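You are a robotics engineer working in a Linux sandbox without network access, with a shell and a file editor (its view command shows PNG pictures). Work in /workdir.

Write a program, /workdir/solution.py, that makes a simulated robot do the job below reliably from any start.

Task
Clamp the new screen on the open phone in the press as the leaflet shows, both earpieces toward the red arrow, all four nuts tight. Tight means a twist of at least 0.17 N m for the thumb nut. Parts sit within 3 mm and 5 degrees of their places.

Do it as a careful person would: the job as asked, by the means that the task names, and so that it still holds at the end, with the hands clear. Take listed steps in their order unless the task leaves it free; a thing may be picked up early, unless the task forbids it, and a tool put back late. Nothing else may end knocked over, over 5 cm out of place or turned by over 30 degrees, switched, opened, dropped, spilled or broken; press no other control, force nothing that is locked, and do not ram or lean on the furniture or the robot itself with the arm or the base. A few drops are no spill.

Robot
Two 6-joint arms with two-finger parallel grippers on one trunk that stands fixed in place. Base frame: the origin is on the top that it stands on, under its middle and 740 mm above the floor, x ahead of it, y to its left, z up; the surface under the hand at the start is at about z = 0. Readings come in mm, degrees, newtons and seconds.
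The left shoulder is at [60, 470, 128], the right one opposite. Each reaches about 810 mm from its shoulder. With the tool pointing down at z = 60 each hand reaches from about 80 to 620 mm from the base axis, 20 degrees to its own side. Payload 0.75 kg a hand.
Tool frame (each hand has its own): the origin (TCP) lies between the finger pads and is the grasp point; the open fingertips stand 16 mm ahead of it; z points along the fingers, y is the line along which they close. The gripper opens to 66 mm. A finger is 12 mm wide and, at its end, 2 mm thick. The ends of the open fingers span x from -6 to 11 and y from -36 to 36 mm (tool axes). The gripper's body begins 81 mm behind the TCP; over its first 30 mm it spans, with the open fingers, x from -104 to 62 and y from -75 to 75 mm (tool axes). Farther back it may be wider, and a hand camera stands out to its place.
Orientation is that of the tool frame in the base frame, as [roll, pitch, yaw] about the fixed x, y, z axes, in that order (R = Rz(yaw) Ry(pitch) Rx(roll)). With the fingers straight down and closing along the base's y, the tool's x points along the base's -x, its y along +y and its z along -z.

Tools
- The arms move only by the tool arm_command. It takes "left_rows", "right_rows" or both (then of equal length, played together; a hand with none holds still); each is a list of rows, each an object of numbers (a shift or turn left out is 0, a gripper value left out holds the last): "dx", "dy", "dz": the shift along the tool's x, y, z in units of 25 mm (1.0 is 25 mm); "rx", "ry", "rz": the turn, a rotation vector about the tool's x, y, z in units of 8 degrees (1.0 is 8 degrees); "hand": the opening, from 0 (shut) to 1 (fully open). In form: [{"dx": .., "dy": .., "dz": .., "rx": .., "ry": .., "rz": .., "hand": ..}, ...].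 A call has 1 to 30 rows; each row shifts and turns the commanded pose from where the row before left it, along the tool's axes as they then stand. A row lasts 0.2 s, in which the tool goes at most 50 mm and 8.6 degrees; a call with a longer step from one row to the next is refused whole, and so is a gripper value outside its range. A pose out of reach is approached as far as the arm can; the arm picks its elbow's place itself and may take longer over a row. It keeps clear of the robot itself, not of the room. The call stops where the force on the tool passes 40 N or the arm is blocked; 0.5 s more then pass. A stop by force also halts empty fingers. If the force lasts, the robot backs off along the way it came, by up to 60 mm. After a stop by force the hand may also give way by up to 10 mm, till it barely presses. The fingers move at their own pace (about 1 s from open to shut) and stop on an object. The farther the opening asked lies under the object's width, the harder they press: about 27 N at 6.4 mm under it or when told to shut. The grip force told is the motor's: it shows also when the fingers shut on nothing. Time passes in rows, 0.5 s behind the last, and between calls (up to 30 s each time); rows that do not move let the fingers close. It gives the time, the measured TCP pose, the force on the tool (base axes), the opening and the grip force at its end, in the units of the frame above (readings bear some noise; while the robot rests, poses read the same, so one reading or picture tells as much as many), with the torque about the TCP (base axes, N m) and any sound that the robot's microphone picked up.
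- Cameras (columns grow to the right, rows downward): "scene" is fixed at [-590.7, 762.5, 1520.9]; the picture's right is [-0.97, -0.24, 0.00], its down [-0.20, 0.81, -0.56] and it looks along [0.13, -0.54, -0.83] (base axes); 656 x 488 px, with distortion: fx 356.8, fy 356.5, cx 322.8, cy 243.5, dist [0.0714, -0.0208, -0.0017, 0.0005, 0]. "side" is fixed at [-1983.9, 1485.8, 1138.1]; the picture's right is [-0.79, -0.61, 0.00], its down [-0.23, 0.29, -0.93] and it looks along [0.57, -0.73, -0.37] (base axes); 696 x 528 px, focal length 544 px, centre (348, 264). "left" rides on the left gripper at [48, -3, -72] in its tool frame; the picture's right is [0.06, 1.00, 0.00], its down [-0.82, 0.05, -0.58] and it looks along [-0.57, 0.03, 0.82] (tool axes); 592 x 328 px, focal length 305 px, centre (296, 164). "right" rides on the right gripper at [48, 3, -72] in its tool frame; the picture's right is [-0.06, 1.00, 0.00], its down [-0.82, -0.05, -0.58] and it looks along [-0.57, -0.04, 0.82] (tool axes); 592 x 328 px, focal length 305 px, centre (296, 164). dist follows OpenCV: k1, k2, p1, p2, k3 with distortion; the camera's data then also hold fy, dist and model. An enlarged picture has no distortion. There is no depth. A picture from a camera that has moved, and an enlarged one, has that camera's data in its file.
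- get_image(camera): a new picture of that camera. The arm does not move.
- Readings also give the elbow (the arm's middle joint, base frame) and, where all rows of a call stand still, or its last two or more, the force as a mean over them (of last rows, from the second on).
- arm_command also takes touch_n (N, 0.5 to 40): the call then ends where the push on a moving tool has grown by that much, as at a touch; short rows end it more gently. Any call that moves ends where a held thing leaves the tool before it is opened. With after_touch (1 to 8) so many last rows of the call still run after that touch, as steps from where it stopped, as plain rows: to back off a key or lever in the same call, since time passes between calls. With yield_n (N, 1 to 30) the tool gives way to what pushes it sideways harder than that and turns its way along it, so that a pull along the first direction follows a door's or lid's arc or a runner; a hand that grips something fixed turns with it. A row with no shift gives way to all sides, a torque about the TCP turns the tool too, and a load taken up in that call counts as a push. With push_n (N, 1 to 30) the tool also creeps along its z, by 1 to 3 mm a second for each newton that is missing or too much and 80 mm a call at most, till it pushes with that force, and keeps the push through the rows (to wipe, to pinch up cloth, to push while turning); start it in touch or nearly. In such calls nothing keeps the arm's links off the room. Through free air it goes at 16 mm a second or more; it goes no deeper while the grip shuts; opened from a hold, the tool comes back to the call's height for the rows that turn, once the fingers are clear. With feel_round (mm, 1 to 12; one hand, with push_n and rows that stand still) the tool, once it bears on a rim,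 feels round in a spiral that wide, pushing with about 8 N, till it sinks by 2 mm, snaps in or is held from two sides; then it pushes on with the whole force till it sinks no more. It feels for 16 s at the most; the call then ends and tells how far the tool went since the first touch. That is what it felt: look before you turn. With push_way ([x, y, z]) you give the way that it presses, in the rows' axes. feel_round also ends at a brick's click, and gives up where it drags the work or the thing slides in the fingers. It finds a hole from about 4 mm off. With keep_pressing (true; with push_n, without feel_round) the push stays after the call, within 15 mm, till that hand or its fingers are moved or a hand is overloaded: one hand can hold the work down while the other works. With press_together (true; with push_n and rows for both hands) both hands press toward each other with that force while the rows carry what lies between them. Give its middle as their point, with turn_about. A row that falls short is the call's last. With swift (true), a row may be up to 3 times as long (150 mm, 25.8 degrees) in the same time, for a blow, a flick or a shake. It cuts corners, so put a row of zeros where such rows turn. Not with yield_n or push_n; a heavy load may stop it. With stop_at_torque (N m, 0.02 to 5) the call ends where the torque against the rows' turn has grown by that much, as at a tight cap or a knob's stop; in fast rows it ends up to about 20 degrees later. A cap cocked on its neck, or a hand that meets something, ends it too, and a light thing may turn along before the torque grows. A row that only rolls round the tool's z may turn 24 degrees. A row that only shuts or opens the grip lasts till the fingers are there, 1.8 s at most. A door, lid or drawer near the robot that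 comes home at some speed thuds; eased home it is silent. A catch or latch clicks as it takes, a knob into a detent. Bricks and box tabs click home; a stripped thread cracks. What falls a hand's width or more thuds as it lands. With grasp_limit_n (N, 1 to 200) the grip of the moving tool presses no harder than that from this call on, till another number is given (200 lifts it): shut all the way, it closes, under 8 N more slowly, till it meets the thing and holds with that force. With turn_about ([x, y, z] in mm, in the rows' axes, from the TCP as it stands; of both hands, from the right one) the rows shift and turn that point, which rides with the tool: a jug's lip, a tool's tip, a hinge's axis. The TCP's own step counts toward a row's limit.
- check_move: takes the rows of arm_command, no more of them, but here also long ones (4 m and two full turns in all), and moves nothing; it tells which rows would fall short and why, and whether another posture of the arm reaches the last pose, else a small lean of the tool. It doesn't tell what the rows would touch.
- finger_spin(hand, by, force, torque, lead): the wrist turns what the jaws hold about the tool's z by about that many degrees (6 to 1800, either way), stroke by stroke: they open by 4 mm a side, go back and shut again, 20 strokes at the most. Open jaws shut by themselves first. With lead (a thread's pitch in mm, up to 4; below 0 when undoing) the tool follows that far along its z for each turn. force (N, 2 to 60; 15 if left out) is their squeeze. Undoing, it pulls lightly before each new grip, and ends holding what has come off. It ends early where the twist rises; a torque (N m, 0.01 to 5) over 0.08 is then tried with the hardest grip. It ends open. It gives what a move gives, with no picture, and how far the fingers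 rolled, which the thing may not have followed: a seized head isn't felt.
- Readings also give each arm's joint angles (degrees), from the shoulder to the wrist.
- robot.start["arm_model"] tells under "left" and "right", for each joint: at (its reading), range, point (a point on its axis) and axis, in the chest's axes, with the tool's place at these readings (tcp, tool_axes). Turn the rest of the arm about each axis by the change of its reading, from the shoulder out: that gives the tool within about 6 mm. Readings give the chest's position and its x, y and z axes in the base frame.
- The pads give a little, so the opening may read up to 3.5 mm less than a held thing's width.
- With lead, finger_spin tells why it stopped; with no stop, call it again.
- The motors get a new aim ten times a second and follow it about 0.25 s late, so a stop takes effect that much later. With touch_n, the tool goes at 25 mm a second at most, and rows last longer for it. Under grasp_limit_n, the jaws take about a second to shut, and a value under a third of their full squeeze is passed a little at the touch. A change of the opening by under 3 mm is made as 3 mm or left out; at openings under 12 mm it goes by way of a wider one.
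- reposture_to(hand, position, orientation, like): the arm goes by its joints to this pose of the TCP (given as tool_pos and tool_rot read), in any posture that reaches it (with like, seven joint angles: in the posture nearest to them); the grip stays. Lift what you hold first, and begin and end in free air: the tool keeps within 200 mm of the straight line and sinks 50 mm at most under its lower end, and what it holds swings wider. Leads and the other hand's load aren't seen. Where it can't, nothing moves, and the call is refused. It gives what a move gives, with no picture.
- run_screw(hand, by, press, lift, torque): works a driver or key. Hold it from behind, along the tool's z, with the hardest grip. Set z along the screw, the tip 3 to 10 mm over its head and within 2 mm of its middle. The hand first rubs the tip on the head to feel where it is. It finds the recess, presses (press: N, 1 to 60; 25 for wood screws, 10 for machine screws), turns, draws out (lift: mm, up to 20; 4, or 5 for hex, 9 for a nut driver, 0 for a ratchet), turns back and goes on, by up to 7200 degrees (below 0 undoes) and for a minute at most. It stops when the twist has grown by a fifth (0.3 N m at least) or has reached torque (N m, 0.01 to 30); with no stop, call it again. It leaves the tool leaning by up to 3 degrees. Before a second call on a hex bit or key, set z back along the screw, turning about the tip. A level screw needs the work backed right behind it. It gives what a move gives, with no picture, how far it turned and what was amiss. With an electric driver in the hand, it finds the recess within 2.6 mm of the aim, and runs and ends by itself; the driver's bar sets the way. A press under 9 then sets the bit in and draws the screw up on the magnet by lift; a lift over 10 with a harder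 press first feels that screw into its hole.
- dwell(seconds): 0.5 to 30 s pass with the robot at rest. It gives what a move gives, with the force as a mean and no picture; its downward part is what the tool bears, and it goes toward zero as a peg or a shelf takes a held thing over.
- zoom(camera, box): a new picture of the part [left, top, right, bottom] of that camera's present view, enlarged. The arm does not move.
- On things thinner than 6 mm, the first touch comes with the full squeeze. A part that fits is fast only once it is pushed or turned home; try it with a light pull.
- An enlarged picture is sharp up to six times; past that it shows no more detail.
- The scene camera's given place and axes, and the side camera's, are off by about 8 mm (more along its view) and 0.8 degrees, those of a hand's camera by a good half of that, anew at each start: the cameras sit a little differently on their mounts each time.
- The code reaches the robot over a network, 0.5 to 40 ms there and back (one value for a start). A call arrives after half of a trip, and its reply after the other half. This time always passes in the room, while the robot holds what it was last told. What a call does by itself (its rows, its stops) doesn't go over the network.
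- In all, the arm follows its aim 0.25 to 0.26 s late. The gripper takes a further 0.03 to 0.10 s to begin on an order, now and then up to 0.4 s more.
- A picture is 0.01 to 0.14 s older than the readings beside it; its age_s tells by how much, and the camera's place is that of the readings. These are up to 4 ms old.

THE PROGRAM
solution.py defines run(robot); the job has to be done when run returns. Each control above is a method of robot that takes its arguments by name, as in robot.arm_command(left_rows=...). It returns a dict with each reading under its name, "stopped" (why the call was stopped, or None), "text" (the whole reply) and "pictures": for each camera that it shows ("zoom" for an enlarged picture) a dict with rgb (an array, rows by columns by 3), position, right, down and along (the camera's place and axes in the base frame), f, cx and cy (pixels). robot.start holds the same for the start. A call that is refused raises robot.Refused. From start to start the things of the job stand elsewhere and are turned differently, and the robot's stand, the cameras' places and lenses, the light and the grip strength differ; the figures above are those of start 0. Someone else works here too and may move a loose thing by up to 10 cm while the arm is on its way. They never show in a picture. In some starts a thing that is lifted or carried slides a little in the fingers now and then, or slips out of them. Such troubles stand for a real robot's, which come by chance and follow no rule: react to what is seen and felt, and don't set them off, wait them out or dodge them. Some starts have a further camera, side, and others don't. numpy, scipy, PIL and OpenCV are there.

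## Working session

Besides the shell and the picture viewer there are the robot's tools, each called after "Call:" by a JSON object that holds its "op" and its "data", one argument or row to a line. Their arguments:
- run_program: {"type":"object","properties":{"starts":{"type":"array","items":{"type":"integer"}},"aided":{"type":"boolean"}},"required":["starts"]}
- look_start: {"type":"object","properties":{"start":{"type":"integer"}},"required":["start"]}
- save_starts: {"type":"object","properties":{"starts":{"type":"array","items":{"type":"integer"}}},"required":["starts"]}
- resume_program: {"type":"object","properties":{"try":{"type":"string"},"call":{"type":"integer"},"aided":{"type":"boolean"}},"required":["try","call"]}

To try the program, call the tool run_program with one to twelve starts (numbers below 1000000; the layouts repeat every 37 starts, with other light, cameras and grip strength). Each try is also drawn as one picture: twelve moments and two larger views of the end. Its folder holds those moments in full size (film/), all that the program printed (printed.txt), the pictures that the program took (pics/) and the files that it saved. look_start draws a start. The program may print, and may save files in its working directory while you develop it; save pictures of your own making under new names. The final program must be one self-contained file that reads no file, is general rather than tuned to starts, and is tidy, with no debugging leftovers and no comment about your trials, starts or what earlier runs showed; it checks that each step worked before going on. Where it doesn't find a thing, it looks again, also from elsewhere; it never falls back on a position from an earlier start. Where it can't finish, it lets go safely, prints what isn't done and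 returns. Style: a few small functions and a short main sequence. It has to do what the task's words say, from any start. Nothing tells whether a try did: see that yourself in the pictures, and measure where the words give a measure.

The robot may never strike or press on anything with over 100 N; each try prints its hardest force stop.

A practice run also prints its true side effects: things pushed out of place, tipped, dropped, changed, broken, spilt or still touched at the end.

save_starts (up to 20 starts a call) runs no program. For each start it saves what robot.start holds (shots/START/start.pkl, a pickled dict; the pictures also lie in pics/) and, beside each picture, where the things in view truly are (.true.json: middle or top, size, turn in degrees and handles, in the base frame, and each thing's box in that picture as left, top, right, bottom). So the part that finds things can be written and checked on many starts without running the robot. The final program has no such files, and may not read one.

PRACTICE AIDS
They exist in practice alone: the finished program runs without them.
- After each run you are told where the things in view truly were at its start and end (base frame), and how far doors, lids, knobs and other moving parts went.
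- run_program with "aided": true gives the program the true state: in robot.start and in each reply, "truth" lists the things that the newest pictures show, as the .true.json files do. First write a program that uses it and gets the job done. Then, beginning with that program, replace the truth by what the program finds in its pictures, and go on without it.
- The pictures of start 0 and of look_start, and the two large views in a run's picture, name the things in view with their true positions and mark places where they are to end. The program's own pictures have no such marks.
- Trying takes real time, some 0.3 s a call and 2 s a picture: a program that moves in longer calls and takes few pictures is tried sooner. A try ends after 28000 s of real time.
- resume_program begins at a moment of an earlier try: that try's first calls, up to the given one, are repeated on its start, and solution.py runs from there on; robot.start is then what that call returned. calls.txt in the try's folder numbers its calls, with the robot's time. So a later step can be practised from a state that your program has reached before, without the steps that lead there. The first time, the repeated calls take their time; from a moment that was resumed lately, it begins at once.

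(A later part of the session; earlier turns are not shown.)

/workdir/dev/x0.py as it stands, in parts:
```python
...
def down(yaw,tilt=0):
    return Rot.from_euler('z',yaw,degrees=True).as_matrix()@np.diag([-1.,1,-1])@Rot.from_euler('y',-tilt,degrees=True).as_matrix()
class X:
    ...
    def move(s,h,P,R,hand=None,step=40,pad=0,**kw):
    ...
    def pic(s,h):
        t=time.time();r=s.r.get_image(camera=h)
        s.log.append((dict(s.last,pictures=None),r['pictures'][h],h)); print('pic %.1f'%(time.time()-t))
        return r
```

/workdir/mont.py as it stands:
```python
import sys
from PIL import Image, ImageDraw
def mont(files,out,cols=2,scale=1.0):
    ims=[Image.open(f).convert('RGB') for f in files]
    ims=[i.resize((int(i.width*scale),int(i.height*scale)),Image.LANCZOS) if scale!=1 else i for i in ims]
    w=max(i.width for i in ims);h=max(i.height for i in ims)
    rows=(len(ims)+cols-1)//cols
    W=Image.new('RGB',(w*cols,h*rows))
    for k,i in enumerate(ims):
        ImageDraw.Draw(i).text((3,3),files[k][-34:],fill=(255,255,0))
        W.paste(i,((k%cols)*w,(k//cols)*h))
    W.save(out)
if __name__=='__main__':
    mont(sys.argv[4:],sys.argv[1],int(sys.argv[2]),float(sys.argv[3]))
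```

Call:
{"op": "run_program", "data": {
  "starts": [1],
  "aided": true
}}

```text
start 1: the program ran to its end; ended at 43 s after 48 calls; force stops 0; side effects: none; picture: runs/004_start1/film.png
truly, at the start (base frame, mm): press bed middle [404.0, 383.0, 18.0], turned -2.0 degrees; open phone middle [330.0, 264.0, 18.0], turned -90.0 degrees; new screen middle [408.0, 264.0, 15.0], turned -90.0 degrees; press pad middle [486.0, 264.0, 18.0], turned -90.0 degrees; pressure plate middle [355.0, -127.0, 4.0], turned -142.0 degrees; guide pin middle [498.0, -124.0, 26.0], turned 90.0 degrees; guide pin middle [498.0, -162.0, 26.0], turned 90.0 degrees; guide pin middle [498.0, -200.0, 26.0], turned 90.0 degrees; guide pin middle [498.0, -238.0, 26.0], turned 90.0 degrees; clamp bar middle [215.0, -108.0, 5.0], turned 102.0 degrees; clamp bar middle [248.0, -327.0, 5.0], turned 149.0 degrees; thumb nut middle [247.0, -99.0, 17.0], turned -142.0 degrees; thumb nut middle [433.0, -304.0, 7.0], turned 91.0 degrees; thumb nut middle [493.0, 65.0, 7.0], turned 109.0 degrees; thumb nut middle [451.0, -68.0, 7.0], turned 179.0 degrees; leaflet middle [628.0, 53.0, 133.0], turned -90.0 degrees
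truly, at the end (base frame, mm): press bed middle [404.0, 383.0, 18.0], turned -2.0 degrees; open phone middle [330.0, 264.0, 18.0], turned -90.0 degrees; new screen middle [408.0, 264.0, 15.0], turned -90.0 degrees; press pad middle [486.0, 264.0, 18.0], turned -90.0 degrees; pressure plate middle [355.0, -127.0, 4.0], turned -142.0 degrees; guide pin middle [498.0, -124.0, 26.0], turned 90.0 degrees; guide pin middle [498.0, -162.0, 26.0], turned 90.0 degrees; guide pin middle [498.0, -200.0, 26.0], turned 90.0 degrees; guide pin middle [498.0, -238.0, 26.0], turned 90.0 degrees; clamp bar middle [215.0, -108.0, 5.0], turned 102.0 degrees; clamp bar middle [248.0, -327.0, 5.0], turned 149.0 degrees; thumb nut middle [247.0, -99.0, 17.0], turned -142.0 degrees; thumb nut middle [433.0, -304.0, 7.0], turned 91.0 degrees; thumb nut middle [493.0, 65.0, 7.0], turned 109.0 degrees; thumb nut middle [451.0, -68.0, 7.0], turned 179.0 degrees; leaflet middle [628.0, 53.0, 133.0], turned -90.0 degrees
0.1 ] F [15.3, 25.1, 10.3] stop None t 19.5 real 0.6 []
right cmd [330 -20 197] err [ 1.9  1.1 -9. ] rot [-1.11  0.54 -0.1 ] F [16.4, 25.2, 10.3] stop None t 20.3 real 0.6 []
right cmd [330 -20 196] err [ 2.   1.3 -8. ] rot [-1.11  0.54  0.  ] F [13.9, 24.1, 9.5] stop None t 21.0 real 0.5 []
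right cmd [330 -20 195] err [ 2.1  1.4 -8.1] rot [-1.11  0.54  0.  ] F [15.2, 24.6, 10.2] stop None t 21.8 real 0.6 []
right cmd [330 -20 194] err [ 2.1  1.5 -8.5] rot [-1.19  0.61  0.  ] F [15.3, 25.8, 9.7] stop None t 22.5 real 1.2 []
right cmd [330 -20 193] err [  2.2   1.7 -10.4] rot [-1.33  0.59  0.  ] F [16.0, 25.9, 9.9] stop None t 23.3 real 0.6 []
right cmd [330 -20 192] err [  2.    1.5 -15.1] rot [-1.64  0.85  0.01] F [19.6, 31.8, 10.4] stop None t 24.0 real 0.6 []
right cmd [330 -20 193] err [  1.7   1.1 -15.7] rot [-1.71  0.91  0.01] F [-3.3, -6.1, -10.7] stop None t 24.8 real 0.6 []
right cmd [330 -20 194] err [  1.6   0.6 -16.1] rot [-1.71  0.91  0.01] F [-3.1, -4.0, -8.9] stop None t 25.5 real 0.6 []
right cmd [330 -20 195] err [  1.8   1.2 -14.1] rot [-1.56  0.79  0.01] F [-5.5, -8.4, -10.0] stop None t 26.2 real 0.6 []
right cmd [330 -20 196] err [  1.4   0.7 -14.3] rot [-1.64  0.85  0.01] F [-5.3, -8.6, -10.9] stop None t 27.0 real 0.6 []
right cmd [330 -20 197] err [  1.3   0.4 -11.9] rot [-1.41  0.66  0.01] F [-6.2, -11.6, -10.2] stop None t 27.8 real 1.3 []
right cmd [330 -20 198] err [ 1.5  0.6 -9.7] rot [-1.19  0.61  0.  ] F [-8.1, -12.6, -11.3] stop None t 28.5 real 0.6 []
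right cmd [330 -20 199] err [  1.4   0.6 -10.4] rot [-1.19  0.61  0.  ] F [-2.8, -4.7, -8.1] stop None t 29.2 real 0.6 []
right cmd [330 -20 200] err [ 1.   0.4 -9.5] rot [-1.11  0.54  0.  ] F [-7.9, -14.7, -10.8] stop None t 30.0 real 0.6 []
right cmd [380 -20 140] err [-2.9 -0.1  4.7] rot [ 0.3 -0.3 -0.1] F [-15.1, -19.7, -4.2] stop None t 31.6 real 1.2 []
pic 0.6
right cmd [380   0 120] err [ 1.8 -0.8  3.1] rot [ 0.2 -0.3  0.2] F [-18.8, -28.5, -8.2] stop None t 34.7 real 2.1 []
pic 1.0
right cmd [ 450 -170  120] err [ -1.3   3.5 -14.5] rot [-0.8   1.4  -0.09] F [20.9, 16.9, 2.1] stop None t 36.3 real 1.3 []
pic 0.6
right cmd [ 330 -200  250] err [ 3.2  4.  -7.4] rot [-0.33  0.54 -0.5 ] F [13.6, 13.3, 6.1] stop None t 38.3 real 1.5 []
left cmd [400  80 140] err [-0.6  3.9  1.9] rot [-0.2 -0.1  0.6] F [-14.3, 17.1, -6.5] stop None t 41.3 real 2.3 []
pic 1.3
left cmd [408 264 100] err [ 0.5 -2.8 -6.6] rot [0.3 1.3 0.2] F [14.3, -8.4, 0.7] stop None t 42.9 real 1.3 []
pic 0.8
```

```bash
cd /workdir; ls runs; cat runs/004*/printed.txt | cut -c1-220; ls runs/004*/pics
```

```text
002_start0
003_start0
004_start1
left cmd [300 300 250] err [ 0.  -4.1 -0.3] rot [0.1 0.4 0.1] F [10.0, -7.7, 5.2] stop None t 1.4 real 1.1 []
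clock: 1.4
left_tool_pos: [300.0, 295.9, 249.7]
left_tool_rot: [179.9, -0.4, -179.9]
left_contact_force: [10.0, -7.7, 5.2]
left_ft_torque: [-0.18, -0.35, 0.06]
left_opening: 66.0
left_finger_force: 0.0
left_joint angles: [35.9, -11.5, 0.0, 98.6, 0.1, 93.3, 36.0]
left_elbow: [59.0, 471.1, 434.0]
right_tool_pos: [323.8, -143.3, 240.1]
right_tool_rot: [-179.4, -0.5, -179.9]
right_contact_force: [0.4, -0.9, 0.5]
right_ft_torque: [0.15, -0.04, 0.05]
right_opening: 66.0
right_finger_force: 0.0
right_joint angles: [51.1, 12.8, 0.0, 71.0, 0.1, 97.0, 50.9]
right_elbow: [137.9, -373.0, 406.9]
left joints allow a turn about the tool's z of: [210.0, -140.0]
chest position: [-0.0, 0.0, 128.0]
chest axes: [[1.0, 0.0, 0.0], [0.0, 1.0, 0.0], [0.0, 0.0, 1.0]]
right cmd [330 -20 200] err [ 1.6 -1.6  3.8] rot [ 0.02 -0.28 -0.5 ] F [-15.5, -26.2, -12.3] stop None t 3.3 real 1.7 []
pic 0.8
taken ['stopped', 'text', 'taken', 'truth', 'pictures']
right cmd [330 -20 200] err [ 1.9 -1.1  3.6] rot [-0.12 -0.29 -0.4 ] F [-16.4, -28.4, -13.6] stop None t 4.1 real 0.6 []
right cmd [330 -20 200] err [ 1.9 -0.8  4. ] rot [-0.04 -0.36 -0.4 ] F [-15.1, -25.6, -11.3] stop None t 5.9 real 1.2 []
right cmd [331 -20 200] err [ 0.9 -0.7  4. ] rot [-0.04 -0.36 -0.4 ] F [-13.7, -23.5, -9.8] stop None t 6.6 real 1.2 []
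right cmd [332 -20 200] err [-0.1 -0.5  4.1] rot [-0.12 -0.29 -0.3 ] F [-17.7, -29.3, -13.4] stop None t 7.4 real 0.6 []
right cmd [333 -20 200] err [-0.3  0.5  3.1] rot [-0.12 -0.29 -0.2 ] F [-18.1, -28.4, -13.8] stop None t 8.1 real 0.6 []
right cmd [334 -20 200] err [-1.2  0.6  3.1] rot [-0.12 -0.29 -0.2 ] F [-4.8, -7.3, -0.4] stop None t 8.9 real 0.6 []
right cmd [335 -20 200] err [-1.4  0.1  3. ] rot [-0.12 -0.29 -0.1 ] F [-11.8, -17.7, -7.6] stop None t 9.6 real 0.7 []
right cmd [336 -20 200] err [-1.4 -0.2  3. ] rot [ 0.01 -0.14 -0.1 ] F [-18.9, -29.2, -13.5] stop None t 10.3 real 0.6 []
right cmd [337 -20 200] err [-1.3 -0.7  3.1] rot [ 0.01 -0.14 -0.1 ] F [-13.5, -21.7, -9.2] stop None t 11.1 real 0.6 []
right cmd [338 -20 200] err [-1.5 -0.5  3.3] rot [ 0.09 -0.21 -0.1 ] F [-18.9, -28.4, -12.9] stop None t 11.8 real 1.2 []
right cmd [337 -20 200] err [-0.5 -0.5  3.4] rot [ 0.09 -0.21 -0.1 ] F [-9.1, -14.0, -5.3] stop None t 12.6 real 0.6 []
right cmd [336 -20 200] err [ 0.5 -0.5  1.4] rot [-0.21 -0.09 -0.1 ] F [7.9, 13.2, 10.0] stop None t 13.3 real 0.6 []
right cmd [335 -20 200] err [ 1.4 -0.6  1.1] rot [-0.21 -0.09 -0.1 ] F [4.8, 8.1, 6.1] stop None t 14.1 real 0.6 []
right cmd [334 -20 200] err [ 2.4 -0.6  0.9] rot [-0.28 -0.02 -0.1 ] F [4.7, 6.8, 5.7] stop None t 14.8 real 0.6 []
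right cmd [333 -20 200] err [ 3.1 -0.7  0. ] rot [-0.28 -0.02 -0.1 ] F [9.3, 13.2, 9.8] stop None t 15.6 real 0.5 []
right cmd [332 -20 200] err [ 2.6 -0.6 -2.5] rot [-0.59  0.23 -0.1 ] F [7.9, 11.6, 7.1] stop None t 16.5 real 0.7 []
right cmd [331 -20 200] err [ 2.8  0.1 -5.7] rot [-0.88  0.35 -0.1 ] F [14.2, 21.0, 10.3] stop None t 17.3 real 1.1 []
right cmd [330 -20 200] err [ 2.6  0.1 -6.4] rot [-0.96  0.41 -0.1 ] F [14.7, 22.8, 10.7] stop None t 18.0 real 0.5 []
right cmd [330 -20 199] err [ 2.2  0.7 -9. ] rot [-1.11  0.54 -0.1 ] F [15.1, 24.9, 10.6] stop None t 18.8 real 0.5 []
right cmd [330 -20 198] err [ 2.2  0.9 -8.3] rot [-1.11  0.54 -0.1 ] F [15.3, 25.1, 10.3] stop None t 19.5 real 0.6 []
right cmd [330 -20 197] err [ 1.9  1.1 -9. ] rot [-1.11  0.54 -0.1 ] F [16.4, 25.2, 10.3] stop None t 20.3 real 0.6 []
right cmd [330 -20 196] err [ 2.   1.3 -8. ] rot [-1.11  0.54  0.  ] F [13.9, 24.1, 9.5] stop None t 21.0 real 0.5 []
right cmd [330 -20 195] err [ 2.1  1.4 -8.1] rot [-1.11  0.54  0.  ] F [15.2, 24.6, 10.2] stop None t 21.8 real 0.6 []
right cmd [330 -20 194] err [ 2.1  1.5 -8.5] rot [-1.19  0.61  0.  ] F [15.3, 25.8, 9.7] stop None t 22.5 real 1.2 []
right cmd [330 -20 193] err [  2.2   1.7 -10.4] rot [-1.33  0.59  0.  ] F [16.0, 25.9, 9.9] stop None t 23.3 real 0.6 []
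right cmd [330 -20 192] err [  2.    1.5 -15.1] rot [-1.64  0.85  0.01] F [19.6, 31.8, 10.4] stop None t 24.0 real 0.6 []
right cmd [330 -20 193] err [  1.7   1.1 -15.7] rot [-1.71  0.91  0.01] F [-3.3, -6.1, -10.7] stop None t 24.8 real 0.6 []
right cmd [330 -20 194] err [  1.6   0.6 -16.1] rot [-1.71  0.91  0.01] F [-3.1, -4.0, -8.9] stop None t 25.5 real 0.6 []
right cmd [330 -20 195] err [  1.8   1.2 -14.1] rot [-1.56  0.79  0.01] F [-5.5, -8.4, -10.0] stop None t 26.2 real 0.6 []
right cmd [330 -20 196] err [  1.4   0.7 -14.3] rot [-1.64  0.85  0.01] F [-5.3, -8.6, -10.9] stop None t 27.0 real 0.6 []
right cmd [330 -20 197] err [  1.3   0.4 -11.9] rot [-1.41  0.66  0.01] F [-6.2, -11.6, -10.2] stop None t 27.8 real 1.3 []
right cmd [330 -20 198] err [ 1.5  0.6 -9.7] rot [-1.19  0.61  0.  ] F [-8.1, -12.6, -11.3] stop None t 28.5 real 0.6 []
right cmd [330 -20 199] err [  1.4   0.6 -10.4] rot [-1.19  0.61  0.  ] F [-2.8, -4.7, -8.1] stop None t 29.2 real 0.6 []
right cmd [330 -20 200] err [ 1.   0.4 -9.5] rot [-1.11  0.54  0.  ] F [-7.9, -14.7, -10.8] stop None t 30.0 real 0.6 []
right cmd [380 -20 140] err [-2.9 -0.1  4.7] rot [ 0.3 -0.3 -0.1] F [-15.1, -19.7, -4.2] stop None t 31.6 real 1.2 []
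pic 0.6
right cmd [380   0 120] err [ 1.8 -0.8  3.1] rot [ 0.2 -0.3  0.2] F [-18.8, -28.5, -8.2] stop None t 34.7 real 2.1 []
pic 1.0
right cmd [ 450 -170  120] err [ -1.3   3.5 -14.5] rot [-0.8   1.4  -0.09] F [20.9, 16.9, 2.1] stop None t 36.3 real 1.3 []
pic 0.6
right cmd [ 330 -200  250] err [ 3.2  4.  -7.4] rot [-0.33  0.54 -0.5 ] F [13.6, 13.3, 6.1] stop None t 38.3 real 1.5 []
left cmd [400  80 140] err [-0.6  3.9  1.9] rot [-0.2 -0.1  0.6] F [-14.3, 17.1, -6.5] stop None t 41.3 real 2.3 []
pic 1.3
left cmd [408 264 100] err [ 0.5 -2.8 -6.6] rot [0.3 1.3 0.2] F [14.3, -8.4, 0.7] stop None t 42.9 real 1.3 []
pic 0.8
000_left.json
000_left.png
000_right.json
000_right.png
000_scene.json
000_scene.png
000_side.json
000_side.png
003_right.json
003_right.png
044_right.json
044_right.png
047_right.json
047_right.png
049_right.json
049_right.png
053_left.json
053_left.png
055_left.json
055_left.png
```

```bash
cd /workdir; python mont.py pics/m.png 3 1 runs/004_start1/pics/0{03,44,47,49,53,55}_*.png; cat runs/004_start1/pics/044_right.json; ls runs/004_start1
```

```text
{"position": [374.3, -67.6, 215.5], "right": [-0.998, 0.0616, -0.0045], "down": [0.0476, 0.8148, 0.5777], "along": [0.0393, 0.5764, -0.8163], "f": 305.3, "cx": 296.0, "cy": 164.0, "age_s": 0.079}calls.txt
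film
film.png
log.pkl
pics
printed.txt
solution.py
```

View /workdir/pics/m.png

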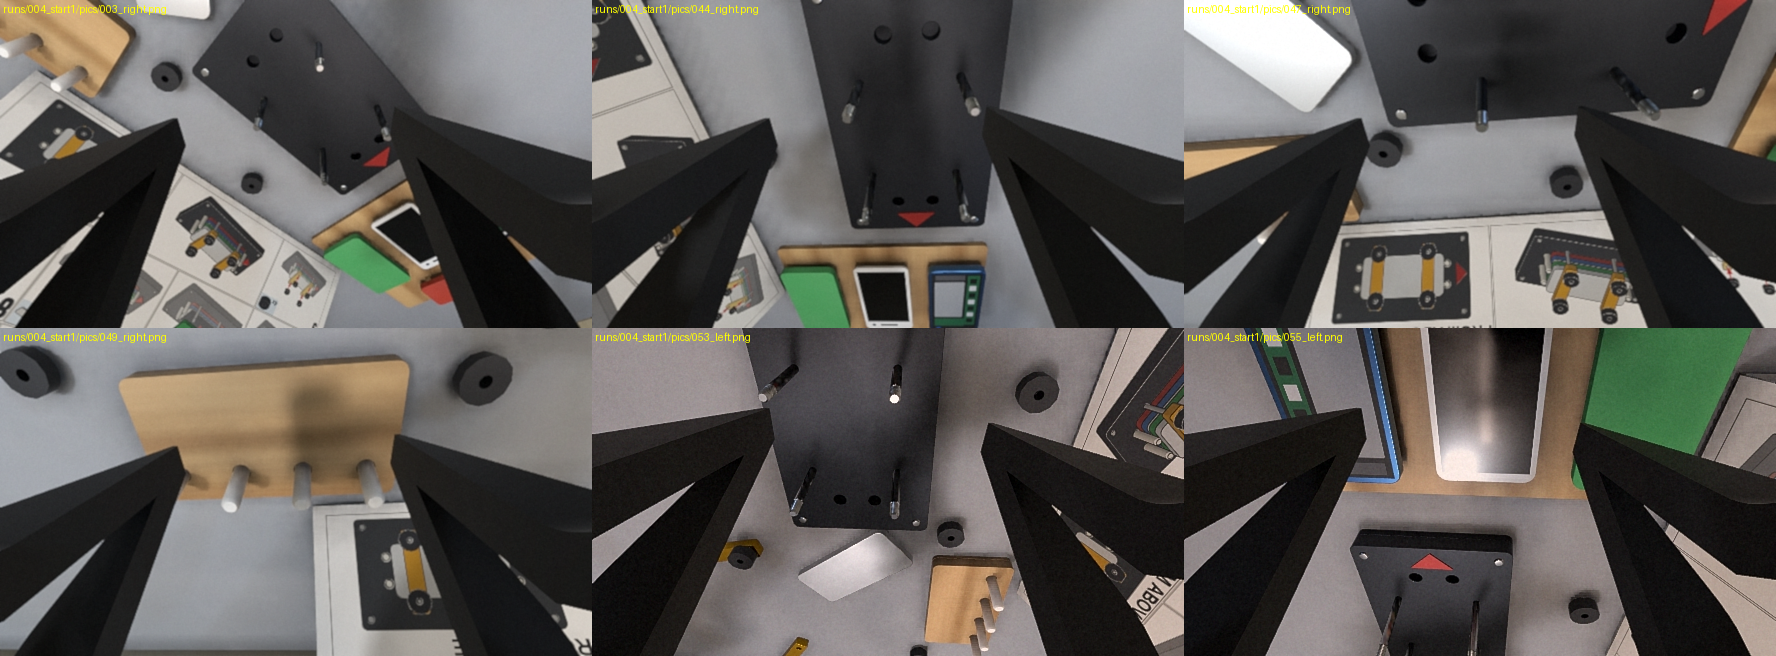

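View /workdir/runs/004_start1/film.png

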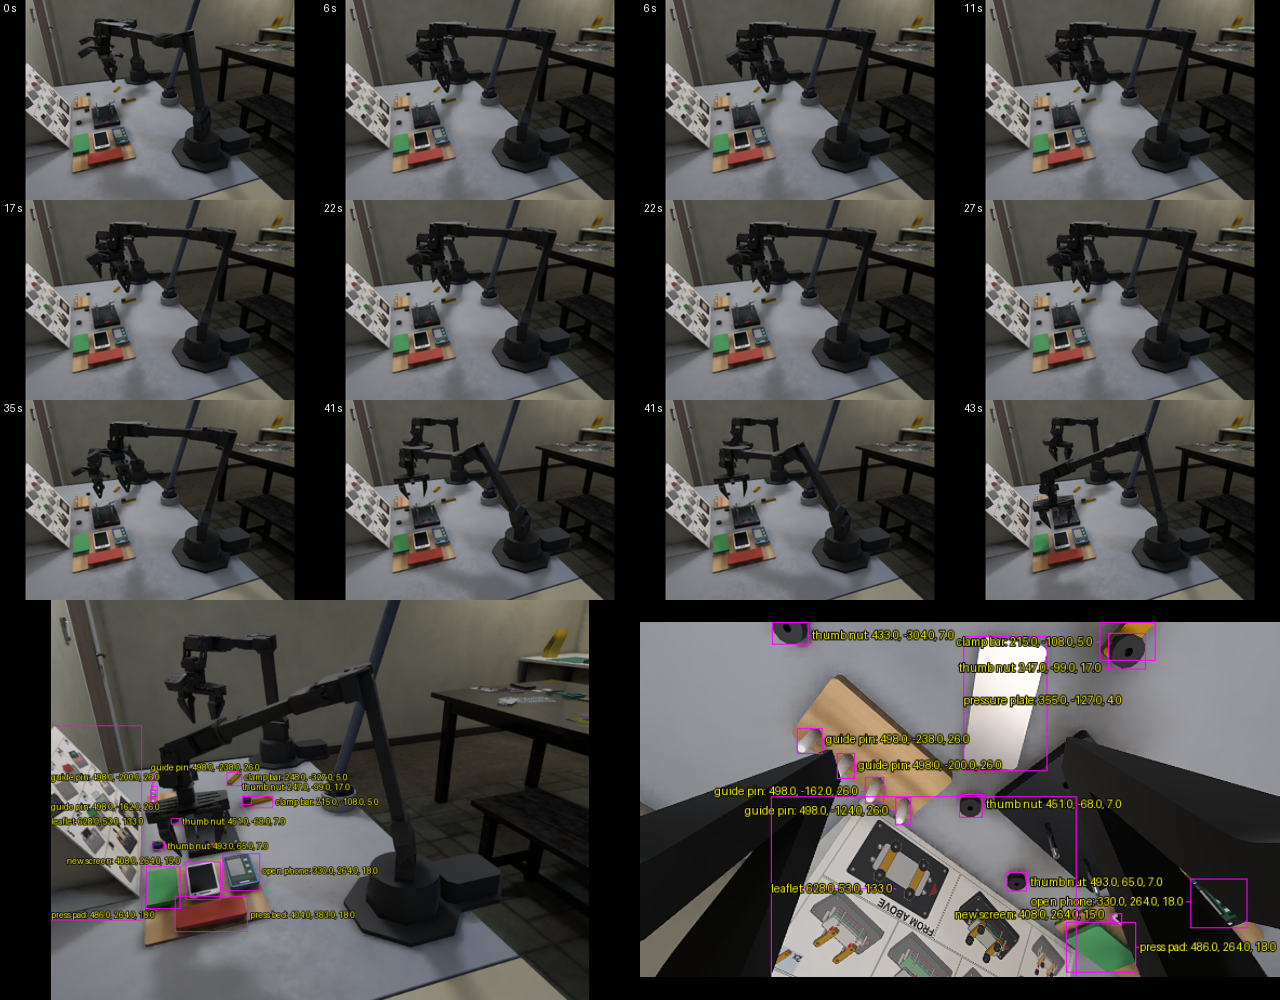

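```bash
cd /workdir; cat > dev/kin.py <<'EOF'
import numpy as np
from scipy.spatial.transform import Rotation as Rot
def rx(a): c,s=np.cos(a),np.sin(a); return np.array([[1,0,0],[0,c,-s],[0,s,c]])
def ry(a): c,s=np.cos(a),np.sin(a); return np.array([[c,0,s],[0,1,0],[-s,0,c]])
def rz(a): c,s=np.cos(a),np.sin(a); return np.array([[c,-s,0],[s,c,0],[0,0,1]])
class Kin:
    def __init__(s,m,chest):
        idx=[i for i,a in enumerate(m['axis']) if np.linalg.norm(a)>0.5]; s.idx=idx
        s.q0=np.array(m['at'])[idx]; s.ax=np.array(m['axis'])[idx]; s.ax/=np.linalg.norm(s.ax,axis=1)[:,None]
        s.pt=np.array(m['point'])[idx]+chest; s.p=np.array(m['tcp'])+chest
        s.R=Rot.from_matrix(np.array(m['tool_axes']).T).as_matrix(); s.range=np.array(m['range'])[idx]
    def fk(s,q,jac=False):
        R=np.eye(3);t=np.zeros(3);A=[];P=[]
        for i in range(6):
            A.append(R@s.ax[i]);P.append(R@s.pt[i]+t)
            Q=Rot.from_rotvec(s.ax[i]*np.radians(q[i]-s.q0[i])).as_matrix()
            t=t+R@(s.pt[i]-Q@s.pt[i]);R=R@Q
        p=R@s.p+t;RR=R@s.R
        if jac:
            A=np.array(A);P=np.array(P)
            return p,RR,np.vstack([np.cross(A,p-P).T,A.T]),A,P
        return p,RR
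    def ik(s,p,R,q):
        q=np.array(q,float)
        for _ in range(60):
            a,Q,J,_,_=s.fk(q,True)
            e=np.r_[p-a,Rot.from_matrix(R@Q.T).as_rotvec()*200]
            if np.abs(e).max()<1e-3:break
            J=J.copy();J[3:]*=200
            d=np.degrees(np.linalg.solve(J.T@J+np.eye(6),J.T@e))
            q+=d*min(1,20/np.abs(d).max())
        return q
EOF
cat dev/x0.py dev/kin.py > solution.py; cat >> solution.py <<'EOF'
def run(robot):
    x=X(robot); L=[]
    T={t['name']:t for t in robot.start['truth']}
    c=np.array(T['new screen']['centre'])*[1,1,0]+[-30,-220,0]
    def mv(h,P,R,**k):
        x.move(h,P,R,**k); L.append((h,x.cmd[h],{a:b for a,b in x.last.items() if a not in('pictures','truth')}))
        if x.last['stopped']: print(x.last['text'])
    def zooms(h):
        for b in ([148,0,444,164],[148,164,444,328]):
            r=robot.zoom(camera=h,box=b); x.log.append((dict(x.last,pictures=None),r['pictures']['zoom'],h))
    rng=np.random.default_rng(0)
    mv('left',[300,350,250],down(0))
    for h,yaw0 in (('right',90),('left',-90)):
        for i in range(12):
            yaw=yaw0+rng.uniform(-100,60)*np.sign(yaw0); z=rng.uniform(110,200)
            a=np.radians(yaw); back=(z+72-16)*np.tan(np.radians(30))-48
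            P=c+[-back*np.cos(a),-back*np.sin(a),z]+np.r_[rng.normal(0,10,2),0]
            mv(h,P,down(yaw)); x.pic(h)
            if i<3: zooms(h)
        mv(h,[300,-350*np.sign(yaw0),250],down(0))
    pickle.dump((robot.start['arm_model'],L,x.log,robot.start['truth']),open('log.pkl','wb'))
EOF
```

```text
(no output)
```

Call:
{"op": "run_program", "data": {
  "starts": [0,4,9,17],
  "aided": true
}}

```text
start 0: the program ran to its end; ended at 55 s after 63 calls; force stops 0; side effects: none; picture: runs/005_start0/film.png
truly, at the start (base frame, mm): press bed middle [273.0, 272.0, 18.0], turned 0.0 degrees; open phone middle [180.0, 164.0, 18.0], turned -90.0 degrees; new screen middle [258.0, 164.0, 15.0], turned -90.0 degrees; press pad middle [336.0, 164.0, 18.0], turned -90.0 degrees; pressure plate middle [246.0, -491.0, 4.0], turned 142.0 degrees; guide pin middle [348.0, -224.0, 26.0], turned 90.0 degrees; guide pin middle [348.0, -262.0, 26.0], turned 90.0 degrees; guide pin middle [348.0, -300.0, 26.0], turned 90.0 degrees; guide pin middle [348.0, -338.0, 26.0], turned 90.0 degrees; clamp bar middle [95.0, -113.0, 5.0], turned -93.0 degrees; clamp bar middle [195.0, -362.0, 5.0], turned -63.0 degrees; thumb nut middle [339.0, -104.0, 7.0], turned 98.0 degrees; thumb nut middle [297.0, -463.0, 12.0], turned -33.0 degrees; thumb nut middle [413.0, -319.0, 7.0], turned -62.0 degrees; thumb nut middle [393.0, -412.0, 7.0], turned 10.0 degrees; leaflet middle [487.0, -56.0, 133.0], turned -90.0 degrees
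truly, at the end (base frame, mm): press bed middle [273.0, 272.0, 18.0], turned 0.0 degrees; open phone middle [180.0, 164.0, 18.0], turned -90.0 degrees; new screen middle [258.0, 164.0, 15.0], turned -90.0 degrees; press pad middle [336.0, 164.0, 18.0], turned -90.0 degrees; pressure plate middle [246.0, -491.0, 4.0], turned 142.0 degrees; guide pin middle [348.0, -224.0, 26.0], turned 90.0 degrees; guide pin middle [348.0, -262.0, 26.0], turned 90.0 degrees; guide pin middle [348.0, -300.0, 26.0], turned 90.0 degrees; guide pin middle [348.0, -338.0, 26.0], turned 90.0 degrees; clamp bar middle [95.0, -113.0, 5.0], turned -93.0 degrees; clamp bar middle [195.0, -362.0, 5.0], turned -63.0 degrees; thumb nut middle [339.0, -104.0, 7.0], turned 98.0 degrees; thumb nut middle [297.0, -463.0, 12.0], turned -33.0 degrees; thumb nut middle [413.0, -319.0, 7.0], turned -62.0 degrees; thumb nut middle [393.0, -412.0, 7.0], turned 10.0 degrees; leaflet middle [487.0, -56.0, 133.0], turned -90.0 degrees
stop None t 18.4 real 0.8 []
pic 0.6
right cmd [146.56 -69.63 174.93] err [ 1.14 -2.07 -0.53] rot [-0.07 -0.63  0.28] F [-2.9, -17.4, -7.8] stop None t 21.4 real 2.2 []
pic 1.0
right cmd [ 200.2  -128.11  190.05] err [ 1.6   3.51 -8.65] rot [-0.97 -0.25 -0.43] F [6.5, 15.7, 2.6] stop None t 23.6 real 1.7 []
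pic 0.6
right cmd [ 231.85 -112.03  138.97] err [-0.65  0.43  5.43] rot [ 0.29 -0.75 -0.45] F [1.3, 3.2, 6.5] stop None t 24.5 real 0.7 []
pic 0.5
right cmd [ 185.5  -111.21  190.12] err [  1.8   -0.59 -14.32] rot [-1.88  0.17  0.05] F [-0.4, -0.8, -10.0] stop None t 25.9 real 1.1 []
pic 0.8
right cmd [ 300 -350  250] err [-0.9  1.5 -8. ] rot [-0.5  0.9  0.2] F [0.2, 0.4, -9.1] stop None t 27.8 real 1.5 []
left cmd [140.63 -62.61 184.94] err [-0.03  1.81 -5.34] rot [ 0.86 -0.75  0.05] F [-4.3, 31.5, -12.0] stop None t 30.9 real 2.9 []
pic 0.6
left cmd [247.98 -13.21 115.27] err [  0.52   0.91 -21.07] rot [2.62 0.01 0.17] F [10.0, -28.2, 2.3] stop None t 34.6 real 2.7 []
pic 1.1
left cmd [174.35  16.2  181.67] err [  1.95  -1.8  -18.97] rot [ 2.25 -0.4  -0.27] F [3.1, -9.8, -1.7] stop None t 37.0 real 1.8 []
pic 0.7
left cmd [211.81 -13.48 127.87] err [-2.71  4.28 -3.97] rot [ 1.18 -0.64 -0.28] F [-6.9, 20.0, -4.1] stop None t 38.0 real 0.8 []
pic 0.6
left cmd [178.44   7.92 170.48] err [  2.56  -2.52 -19.38] rot [ 1.83 -0.41 -0.22] F [6.5, -21.5, 1.5] stop None t 39.1 real 0.9 []
pic 0.6
left cmd [193.13  -9.28 119.49] err [-0.83  0.98 -0.69] rot [ 0.23 -0.86  0.12] F [-1.0, -0.4, 4.6] stop None t 40.1 real 0.8 []
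pic 0.8
left cmd [198.18  15.57 195.91] err [ -1.48  -0.37 -23.41] rot [ 2.91 -0.07  0.23] F [-1.0, 0.5, -8.8] stop None t 41.3 real 0.9 []
pic 0.6
left cmd [284.9    8.36 151.4 ] err [-1.6   1.84 -2.6 ] rot [ 0.86 -0.6   0.23] F [-1.6, 2.2, 3.1] stop None t 44.0 real 1.9 []
pic 0.7
left cmd [200.81  18.61 180.72] err [  1.89  -1.61 -17.42] rot [ 2.14 -0.25 -0.32] F [7.5, -23.2, 3.6] stop None t 46.4 real 1.8 []
pic 0.9
left cmd [256.75  50.44 193.89] err [  0.85  -2.84 -16.59] rot [ 2.04 -0.08  0.29] F [7.7, -20.9, 3.8] stop None t 47.9 real 1.1 []
pic 0.6
left cmd [298.5   24.91 197.11] err [-1.8   2.39 -2.41] rot [ 0.82 -0.47  0.19] F [-13.3, 22.4, -9.9] stop None t 49.5 real 1.2 []
pic 0.6
left cmd [312.33   7.47 196.15] err [-1.43  1.23 -2.35] rot [ 0.77 -0.45  0.29] F [-15.2, 26.7, -12.6] stop None t 50.4 real 0.7 []
pic 0.5
left cmd [300 350 250] err [ 1.4 -3.  -2.4] rot [ 0.4 -0.3 -0.5] F [11.0, -5.6, 6.0] stop None t 54.8 real 3.1 []

start 4: the program ran to its end; ended at 54 s after 63 calls; force stops 0; side effects: none; picture: runs/005_start4/film.png
truly, at the start (base frame, mm): press bed middle [308.0, 374.0, 18.0], turned 0.0 degrees; open phone middle [230.0, 264.0, 18.0], turned -90.0 degrees; new screen middle [308.0, 264.0, 15.0], turned -90.0 degrees; press pad middle [386.0, 264.0, 18.0], turned -90.0 degrees; pressure plate middle [219.0, -127.0, 4.0], turned -85.0 degrees; guide pin middle [398.0, -124.0, 26.0], turned 90.0 degrees; guide pin middle [398.0, -162.0, 26.0], turned 90.0 degrees; guide pin middle [398.0, -200.0, 26.0], turned 90.0 degrees; guide pin middle [398.0, -238.0, 26.0], turned 90.0 degrees; clamp bar middle [167.0, -313.0, 5.0], turned -7.0 degrees; clamp bar middle [447.0, -311.0, 5.0], turned -46.0 degrees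; thumb nut middle [103.0, -91.0, 7.0], turned 25.0 degrees; thumb nut middle [344.0, 70.0, 7.0], turned -26.0 degrees; thumb nut middle [130.0, -207.0, 7.0], turned -160.0 degrees; thumb nut middle [302.0, -322.0, 7.0], turned 173.0 degrees; leaflet middle [531.0, 56.0, 133.0], turned -89.0 degrees
truly, at the end (base frame, mm): press bed middle [308.0, 374.0, 18.0], turned 0.0 degrees; open phone middle [230.0, 264.0, 18.0], turned -90.0 degrees; new screen middle [308.0, 264.0, 15.0], turned -90.0 degrees; press pad middle [386.0, 264.0, 18.0], turned -90.0 degrees; pressure plate middle [219.0, -127.0, 4.0], turned -85.0 degrees; guide pin middle [398.0, -124.0, 26.0], turned 90.0 degrees; guide pin middle [398.0, -162.0, 26.0], turned 90.0 degrees; guide pin middle [398.0, -200.0, 26.0], turned 90.0 degrees; guide pin middle [398.0, -238.0, 26.0], turned 90.0 degrees; clamp bar middle [167.0, -313.0, 5.0], turned -7.0 degrees; clamp bar middle [447.0, -311.0, 5.0], turned -46.0 degrees; thumb nut middle [103.0, -91.0, 7.0], turned 25.0 degrees; thumb nut middle [344.0, 70.0, 7.0], turned -26.0 degrees; thumb nut middle [130.0, -207.0, 7.0], turned -160.0 degrees; thumb nut middle [302.0, -322.0, 7.0], turned 173.0 degrees; leaflet middle [531.0, 56.0, 133.0], turned -89.0 degrees
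F [-0.5, -1.2, -9.2] stop None t 18.1 real 0.7 []
pic 0.7
right cmd [196.56  30.37 174.93] err [ 0.64 -1.07  2.87] rot [ 0.02 -0.61  0.28] F [-7.0, -25.9, -9.1] stop None t 21.0 real 2.3 []
pic 1.1
right cmd [250.2  -28.11 190.05] err [  0.4    1.91 -12.05] rot [-1.43 -0.06 -0.53] F [9.7, 24.7, 5.1] stop None t 23.1 real 1.6 []
pic 0.7
right cmd [281.85 -12.03 138.97] err [-1.05 -2.47  4.83] rot [-0.26 -0.37 -0.24] F [-8.6, -20.5, -5.0] stop None t 24.1 real 0.7 []
pic 0.5
right cmd [235.5  -11.21 190.12] err [  1.1    0.31 -16.32] rot [-1.94  0.1  -0.14] F [1.1, -1.1, -9.0] stop None t 25.5 real 1.2 []
pic 0.8
right cmd [ 300 -350  250] err [ 3.3  1.9 -2.6] rot [ 0.4  0.1 -0. ] F [11.0, 6.4, 5.5] stop None t 27.8 real 1.9 []
left cmd [190.63  37.39 184.94] err [1.17 3.61 2.96] rot [-0.11 -0.19  0.04] F [-4.8, 16.6, -6.6] stop None t 30.1 real 2.2 []
pic 0.6
left cmd [297.98  86.79 115.27] err [-0.48 -0.59  6.23] rot [-0.59 -0.55  0.34] F [0.9, -2.2, 6.3] stop None t 33.9 real 2.6 []
pic 1.1
left cmd [224.35 116.2  181.67] err [ 2.95 -2.5  -7.57] rot [ 0.8   0.2  -0.25] F [9.0, -15.6, 2.4] stop None t 36.2 real 1.7 []
pic 0.7
left cmd [261.81  86.52 127.87] err [-1.01  4.48  3.63] rot [ 0.36  0.01 -0.27] F [-7.6, 13.3, -2.5] stop None t 37.2 real 0.8 []
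pic 0.4
left cmd [228.44 107.92 170.48] err [  3.36  -3.12 -10.48] rot [ 0.76  0.17 -0.11] F [8.5, -15.7, 1.3] stop None t 38.3 real 0.9 []
pic 0.5
left cmd [243.13  90.72 119.49] err [ 0.47 -2.52  7.21] rot [-0.52 -0.47  0.52] F [-0.8, -0.8, 6.3] stop None t 39.4 real 0.8 []
pic 0.9
left cmd [248.18 115.57 195.91] err [ -0.78  -0.97 -13.31] rot [1.71 0.63 0.36] F [-0.1, -1.1, -7.8] stop None t 40.5 real 0.9 []
pic 0.5
left cmd [334.9  108.36 151.4 ] err [-3.8   0.34  1.5 ] rot [ 0.06 -0.08  0.23] F [-11.6, 13.9, -3.0] stop None t 43.2 real 2.0 []
pic 0.6
left cmd [250.81 118.61 180.72] err [ 2.79 -3.51 -7.82] rot [ 1.11  0.51 -0.11] F [7.4, -12.7, -0.2] stop None t 45.7 real 1.9 []
pic 1.1
left cmd [306.75 150.44 193.89] err [-1.95 -0.64 -8.99] rot [1.13 0.86 0.49] F [-3.0, 2.5, -7.3] stop None t 47.1 real 1.0 []
pic 0.5
left cmd [348.5  124.91 197.11] err [-1.2   1.29  2.59] rot [-0.14  0.01  0.39] F [-12.6, 13.9, -7.6] stop None t 48.6 real 1.2 []
pic 0.6
left cmd [362.33 107.47 196.15] err [-1.23  2.93  3.35] rot [-0.08 -0.05  0.39] F [-13.1, 15.9, -7.3] stop None t 49.5 real 0.7 []
pic 0.5
left cmd [300 350 250] err [ 1.9 -1.4 -3. ] rot [-0.1  0.6 -0.1] F [12.4, -6.6, 5.4] stop None t 54.0 real 3.3 []

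start 9: the program ran to its end; ended at 56 s after 63 calls; force stops 0; side effects: none; picture: runs/005_start9/film.png
truly, at the start (base frame, mm): press bed middle [258.0, 324.0, 18.0], turned 0.0 degrees; open phone middle [180.0, 214.0, 18.0], turned -90.0 degrees; new screen middle [258.0, 214.0, 15.0], turned -90.0 degrees; press pad middle [336.0, 214.0, 18.0], turned -90.0 degrees; pressure plate middle [62.0, -115.0, 4.0], turned -86.0 degrees; guide pin middle [348.0, -174.0, 26.0], turned 90.0 degrees; guide pin middle [348.0, -212.0, 26.0], turned 90.0 degrees; guide pin middle [348.0, -250.0, 26.0], turned 90.0 degrees; guide pin middle [348.0, -288.0, 26.0], turned 90.0 degrees; clamp bar middle [218.0, -160.0, 5.0], turned -112.0 degrees; clamp bar middle [209.0, -458.0, 5.0], turned -128.0 degrees; thumb nut middle [206.0, -146.0, 17.0], turned -11.0 degrees; thumb nut middle [105.0, -298.0, 7.0], turned -117.0 degrees; thumb nut middle [328.0, -364.0, 7.0], turned 169.0 degrees; leaflet middle [482.0, -30.0, 133.0], turned -90.0 degrees
truly, at the end (base frame, mm): press bed middle [258.0, 324.0, 18.0], turned 0.0 degrees; open phone middle [180.0, 214.0, 18.0], turned -90.0 degrees; new screen middle [258.0, 214.0, 15.0], turned -90.0 degrees; press pad middle [336.0, 214.0, 18.0], turned -90.0 degrees; pressure plate middle [62.0, -115.0, 4.0], turned -86.0 degrees; guide pin middle [348.0, -174.0, 26.0], turned 90.0 degrees; guide pin middle [348.0, -212.0, 26.0], turned 90.0 degrees; guide pin middle [348.0, -250.0, 26.0], turned 90.0 degrees; guide pin middle [348.0, -288.0, 26.0], turned 90.0 degrees; clamp bar middle [218.0, -160.0, 5.0], turned -112.0 degrees; clamp bar middle [209.0, -458.0, 5.0], turned -128.0 degrees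; thumb nut middle [206.0, -146.0, 17.0], turned -11.0 degrees; thumb nut middle [105.0, -298.0, 7.0], turned -117.0 degrees; thumb nut middle [328.0, -364.0, 7.0], turned 169.0 degrees; thumb nut middle [137.0, -165.0, 7.0], turned 62.0 degrees; leaflet middle [482.0, -30.0, 133.0], turned -90.0 degrees
1.92  0.59 -0.3 ] F [0.3, 2.9, -8.0] stop None t 19.0 real 0.8 []
pic 0.6
right cmd [146.56 -19.63 174.93] err [ 1.34 -1.47  1.27] rot [ 0.   -0.51 -0.02] F [-2.2, -18.3, -6.0] stop None t 21.9 real 2.3 []
pic 1.0
right cmd [200.2  -78.11 190.05] err [-1.3   3.61 -9.95] rot [-1.67  0.15 -0.23] F [6.2, 19.3, 4.3] stop None t 24.1 real 1.6 []
pic 0.8
right cmd [231.85 -62.03 138.97] err [-0.95 -0.47  6.83] rot [ 0.61 -0.6  -0.55] F [0.2, 2.0, 5.9] stop None t 25.1 real 0.9 []
pic 0.7
right cmd [185.5  -61.21 190.12] err [  0.4    0.91 -15.22] rot [-2.04  0.3  -0.04] F [1.8, 4.9, -5.7] stop None t 26.7 real 1.2 []
pic 0.7
right cmd [ 300 -350  250] err [-0.2  2.7 -2.8] rot [-0.   0.6  0.3] F [10.1, 4.5, 1.7] stop None t 28.9 real 1.7 []
left cmd [140.63 -12.61 184.94] err [1.37 4.11 0.96] rot [-0.12 -0.39  0.34] F [-2.9, 19.3, -7.3] stop None t 31.6 real 3.0 []
pic 0.7
left cmd [247.98  36.79 115.27] err [-0.78 -1.39 -8.77] rot [1.06 0.02 0.24] F [6.0, -15.6, 1.6] stop None t 35.4 real 2.8 []
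pic 1.1
left cmd [174.35  66.2  181.67] err [ 2.05 -3.4  -8.57] rot [ 1.17 -0.29 -0.25] F [4.9, -14.1, 0.0] stop None t 37.9 real 1.7 []
pic 0.7
left cmd [211.81  36.52 127.87] err [-2.21  2.08  2.93] rot [ 0.15 -0.38 -0.27] F [-5.2, 15.1, -2.4] stop None t 38.9 real 0.8 []
pic 0.7
left cmd [178.44  57.92 170.48] err [ 1.26 -3.12 -9.18] rot [ 0.69 -0.41 -0.01] F [5.6, -16.4, 1.4] stop None t 40.1 real 0.9 []
pic 0.6
left cmd [193.13  40.72 119.49] err [-1.33 -0.62  6.61] rot [-0.32 -0.69  0.22] F [-0.2, -2.5, 5.7] stop None t 41.1 real 0.8 []
pic 1.3
left cmd [198.18  65.57 195.91] err [  0.02  -0.67 -14.51] rot [1.65 0.14 0.35] F [-0.9, -0.3, -8.4] stop None t 42.3 real 0.9 []
pic 0.7
left cmd [284.9   58.36 151.4 ] err [-3.6   3.04  3.  ] rot [ 0.19 -0.24  0.13] F [-8.2, 14.0, -4.1] stop None t 45.1 real 2.2 []
pic 0.8
left cmd [200.81  68.61 180.72] err [ 1.49 -2.41 -8.22] rot [ 0.97 -0.15 -0.01] F [5.6, -16.7, 1.1] stop None t 47.5 real 1.9 []
pic 1.0
left cmd [256.75 100.44 193.89] err [-0.45  0.16 -9.79] rot [1.43 0.37 0.29] F [-0.9, 0.7, -7.6] stop None t 48.9 real 1.1 []
pic 0.7
left cmd [298.5   74.91 197.11] err [-1.7   2.09  4.29] rot [-0.09 -0.35  0.49] F [-9.6, 13.9, -7.1] stop None t 50.5 real 1.2 []
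pic 0.7
left cmd [312.33  57.47 196.15] err [-1.33  2.23  4.95] rot [-0.03 -0.14  0.39] F [-11.2, 16.9, -8.4] stop None t 51.5 real 0.7 []
pic 0.7
left cmd [300 350 250] err [ 1.2 -1.7 -2.3] rot [-0.3  0.4 -0.3] F [10.9, -6.5, 4.2] stop None t 55.9 real 3.1 []

start 17: the program ran to its end; ended at 56 s after 63 calls; force stops 0; side effects: none; picture: runs/005_start17/film.png
truly, at the start (base frame, mm): press bed middle [255.0, 370.0, 18.0], turned 0.0 degrees; open phone middle [180.0, 264.0, 18.0], turned -90.0 degrees; new screen middle [258.0, 264.0, 15.0], turned -90.0 degrees; press pad middle [336.0, 264.0, 18.0], turned -90.0 degrees; pressure plate middle [60.0, -207.0, 4.0], turned 99.0 degrees; guide pin middle [348.0, -124.0, 26.0], turned 90.0 degrees; guide pin middle [348.0, -162.0, 26.0], turned 90.0 degrees; guide pin middle [348.0, -200.0, 26.0], turned 90.0 degrees; guide pin middle [348.0, -238.0, 26.0], turned 90.0 degrees; clamp bar middle [133.0, -324.0, 5.0], turned -112.0 degrees; clamp bar middle [112.0, 92.0, 5.0], turned 87.0 degrees; thumb nut middle [312.0, -287.0, 7.0], turned -77.0 degrees; thumb nut middle [209.0, -205.0, 7.0], turned 146.0 degrees; thumb nut middle [103.0, -102.0, 7.0], turned 51.0 degrees; thumb nut middle [307.0, -344.0, 7.0], turned 66.0 degrees; leaflet middle [487.0, 44.0, 133.0], turned -90.0 degrees
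truly, at the end (base frame, mm): press bed middle [255.0, 370.0, 18.0], turned 0.0 degrees; open phone middle [180.0, 264.0, 18.0], turned -90.0 degrees; new screen middle [258.0, 264.0, 15.0], turned -90.0 degrees; press pad middle [336.0, 264.0, 18.0], turned -90.0 degrees; pressure plate middle [60.0, -207.0, 4.0], turned 99.0 degrees; guide pin middle [348.0, -124.0, 26.0], turned 90.0 degrees; guide pin middle [348.0, -162.0, 26.0], turned 90.0 degrees; guide pin middle [348.0, -200.0, 26.0], turned 90.0 degrees; guide pin middle [348.0, -238.0, 26.0], turned 90.0 degrees; clamp bar middle [133.0, -324.0, 5.0], turned -112.0 degrees; clamp bar middle [112.0, 92.0, 5.0], turned 87.0 degrees; thumb nut middle [312.0, -287.0, 7.0], turned -77.0 degrees; thumb nut middle [209.0, -205.0, 7.0], turned 146.0 degrees; thumb nut middle [103.0, -102.0, 7.0], turned 51.0 degrees; thumb nut middle [307.0, -344.0, 7.0], turned 66.0 degrees; leaflet middle [487.0, 44.0, 133.0], turned -90.0 degrees
 [-1.69  0.43 -0.3 ] F [-0.3, 2.3, -8.7] stop None t 19.4 real 0.9 []
pic 0.6
right cmd [146.56  30.37 174.93] err [-0.06 -0.47  1.77] rot [ 0.51 -0.51 -0.01] F [-3.3, -23.7, -8.5] stop None t 22.4 real 2.2 []
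pic 0.7
right cmd [200.2  -28.11 190.05] err [ -2.1    2.01 -11.85] rot [-1.45  0.16 -0.33] F [5.8, 23.6, 5.8] stop None t 24.6 real 1.7 []
pic 1.1
right cmd [231.85 -12.03 138.97] err [-2.05 -2.07  4.23] rot [ 0.07 -0.21 -0.34] F [-6.6, -18.2, -2.9] stop None t 25.6 real 0.7 []
pic 0.6
right cmd [185.5  -11.21 190.12] err [  1.5    2.51 -17.72] rot [-1.74  0.19  0.05] F [0.7, 1.2, -8.6] stop None t 27.0 real 1.1 []
pic 0.8
right cmd [ 300 -350  250] err [ 3.2  2.5 -4.6] rot [0.4 0.5 0.1] F [12.0, 5.8, 4.0] stop None t 29.5 real 2.2 []
left cmd [140.63  37.39 184.94] err [0.07 4.51 2.06] rot [-0.21 -0.19 -0.06] F [-1.9, 14.2, -5.3] stop None t 31.9 real 1.7 []
pic 1.0
left cmd [247.98  86.79 115.27] err [ 0.62 -1.09  5.43] rot [-0.32 -0.38  0.14] F [0.7, -1.9, 6.1] stop None t 35.7 real 2.7 []
pic 0.7
left cmd [174.35 116.2  181.67] err [ 0.25 -3.3  -6.87] rot [ 0.76  0.06 -0.25] F [4.9, -14.3, 0.7] stop None t 38.2 real 1.7 []
pic 1.1
left cmd [211.81  86.52 127.87] err [-4.01  4.28  0.83] rot [ 0.28 -0.05 -0.27] F [-4.2, 12.0, -1.1] stop None t 39.2 real 0.8 []
pic 0.6
left cmd [178.44 107.92 170.48] err [ 2.16 -1.32 -9.18] rot [ 0.92  0.04 -0.21] F [4.8, -10.9, -1.5] stop None t 40.4 real 0.9 []
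pic 0.6
left cmd [193.13  90.72 119.49] err [0.67 1.78 7.41] rot [-0.74 -0.52  0.22] F [-1.0, -1.7, 6.0] stop None t 41.4 real 0.8 []
pic 0.6
left cmd [198.18 115.57 195.91] err [ 0.02 -1.27 -9.61] rot [1.5  0.4  0.36] F [0.0, -3.1, -7.4] stop None t 42.5 real 0.9 []
pic 0.8
left cmd [284.9  108.36 151.4 ] err [-2.8   2.34  4.4 ] rot [0.   0.   0.43] F [-8.2, 12.7, -3.7] stop None t 45.3 real 2.0 []
pic 1.4
left cmd [200.81 118.61 180.72] err [ 3.59 -2.11 -4.92] rot [ 0.58  0.16 -0.41] F [7.1, -14.8, 1.4] stop None t 47.7 real 1.8 []
pic 0.7
left cmd [256.75 150.44 193.89] err [-2.05  1.16 -8.89] rot [1.06 0.57 0.29] F [0.1, -2.9, -8.4] stop None t 49.1 real 1.2 []
pic 0.7
left cmd [298.5  124.91 197.11] err [-2.    0.99  1.19] rot [-0.28  0.02  0.49] F [-8.7, 13.7, -6.1] stop None t 50.7 real 1.1 []
pic 1.0
left cmd [312.33 107.47 196.15] err [-1.13  1.13  2.25] rot [-0.56 -0.24  0.39] F [-10.3, 13.8, -6.5] stop None t 51.6 real 0.8 []
pic 0.4
left cmd [300 350 250] err [ 1.7 -2.  -1.2] rot [-0.5  0.4 -0.3] F [9.7, -5.6, 3.0] stop None t 56.1 real 3.2 []
```

```bash
cd /workdir; ls runs; ls -la --time-style=full-iso runs/00[5-9]*/log.pkl
```

```text
002_start0
003_start0
004_start1
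005_start0
005_start17
005_start4
005_start9
-rw-r--r-- 1 agent agent 21086411 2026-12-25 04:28:44.826424716 +0000 runs/005_start0/log.pkl
-rw-r--r-- 1 agent agent 21104786 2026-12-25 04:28:46.270424769 +0000 runs/005_start17/log.pkl
-rw-r--r-- 1 agent agent 21101563 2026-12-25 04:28:44.738424713 +0000 runs/005_start4/log.pkl
-rw-r--r-- 1 agent agent 21095492 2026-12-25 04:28:51.022424942 +0000 runs/005_start9/log.pkl
```

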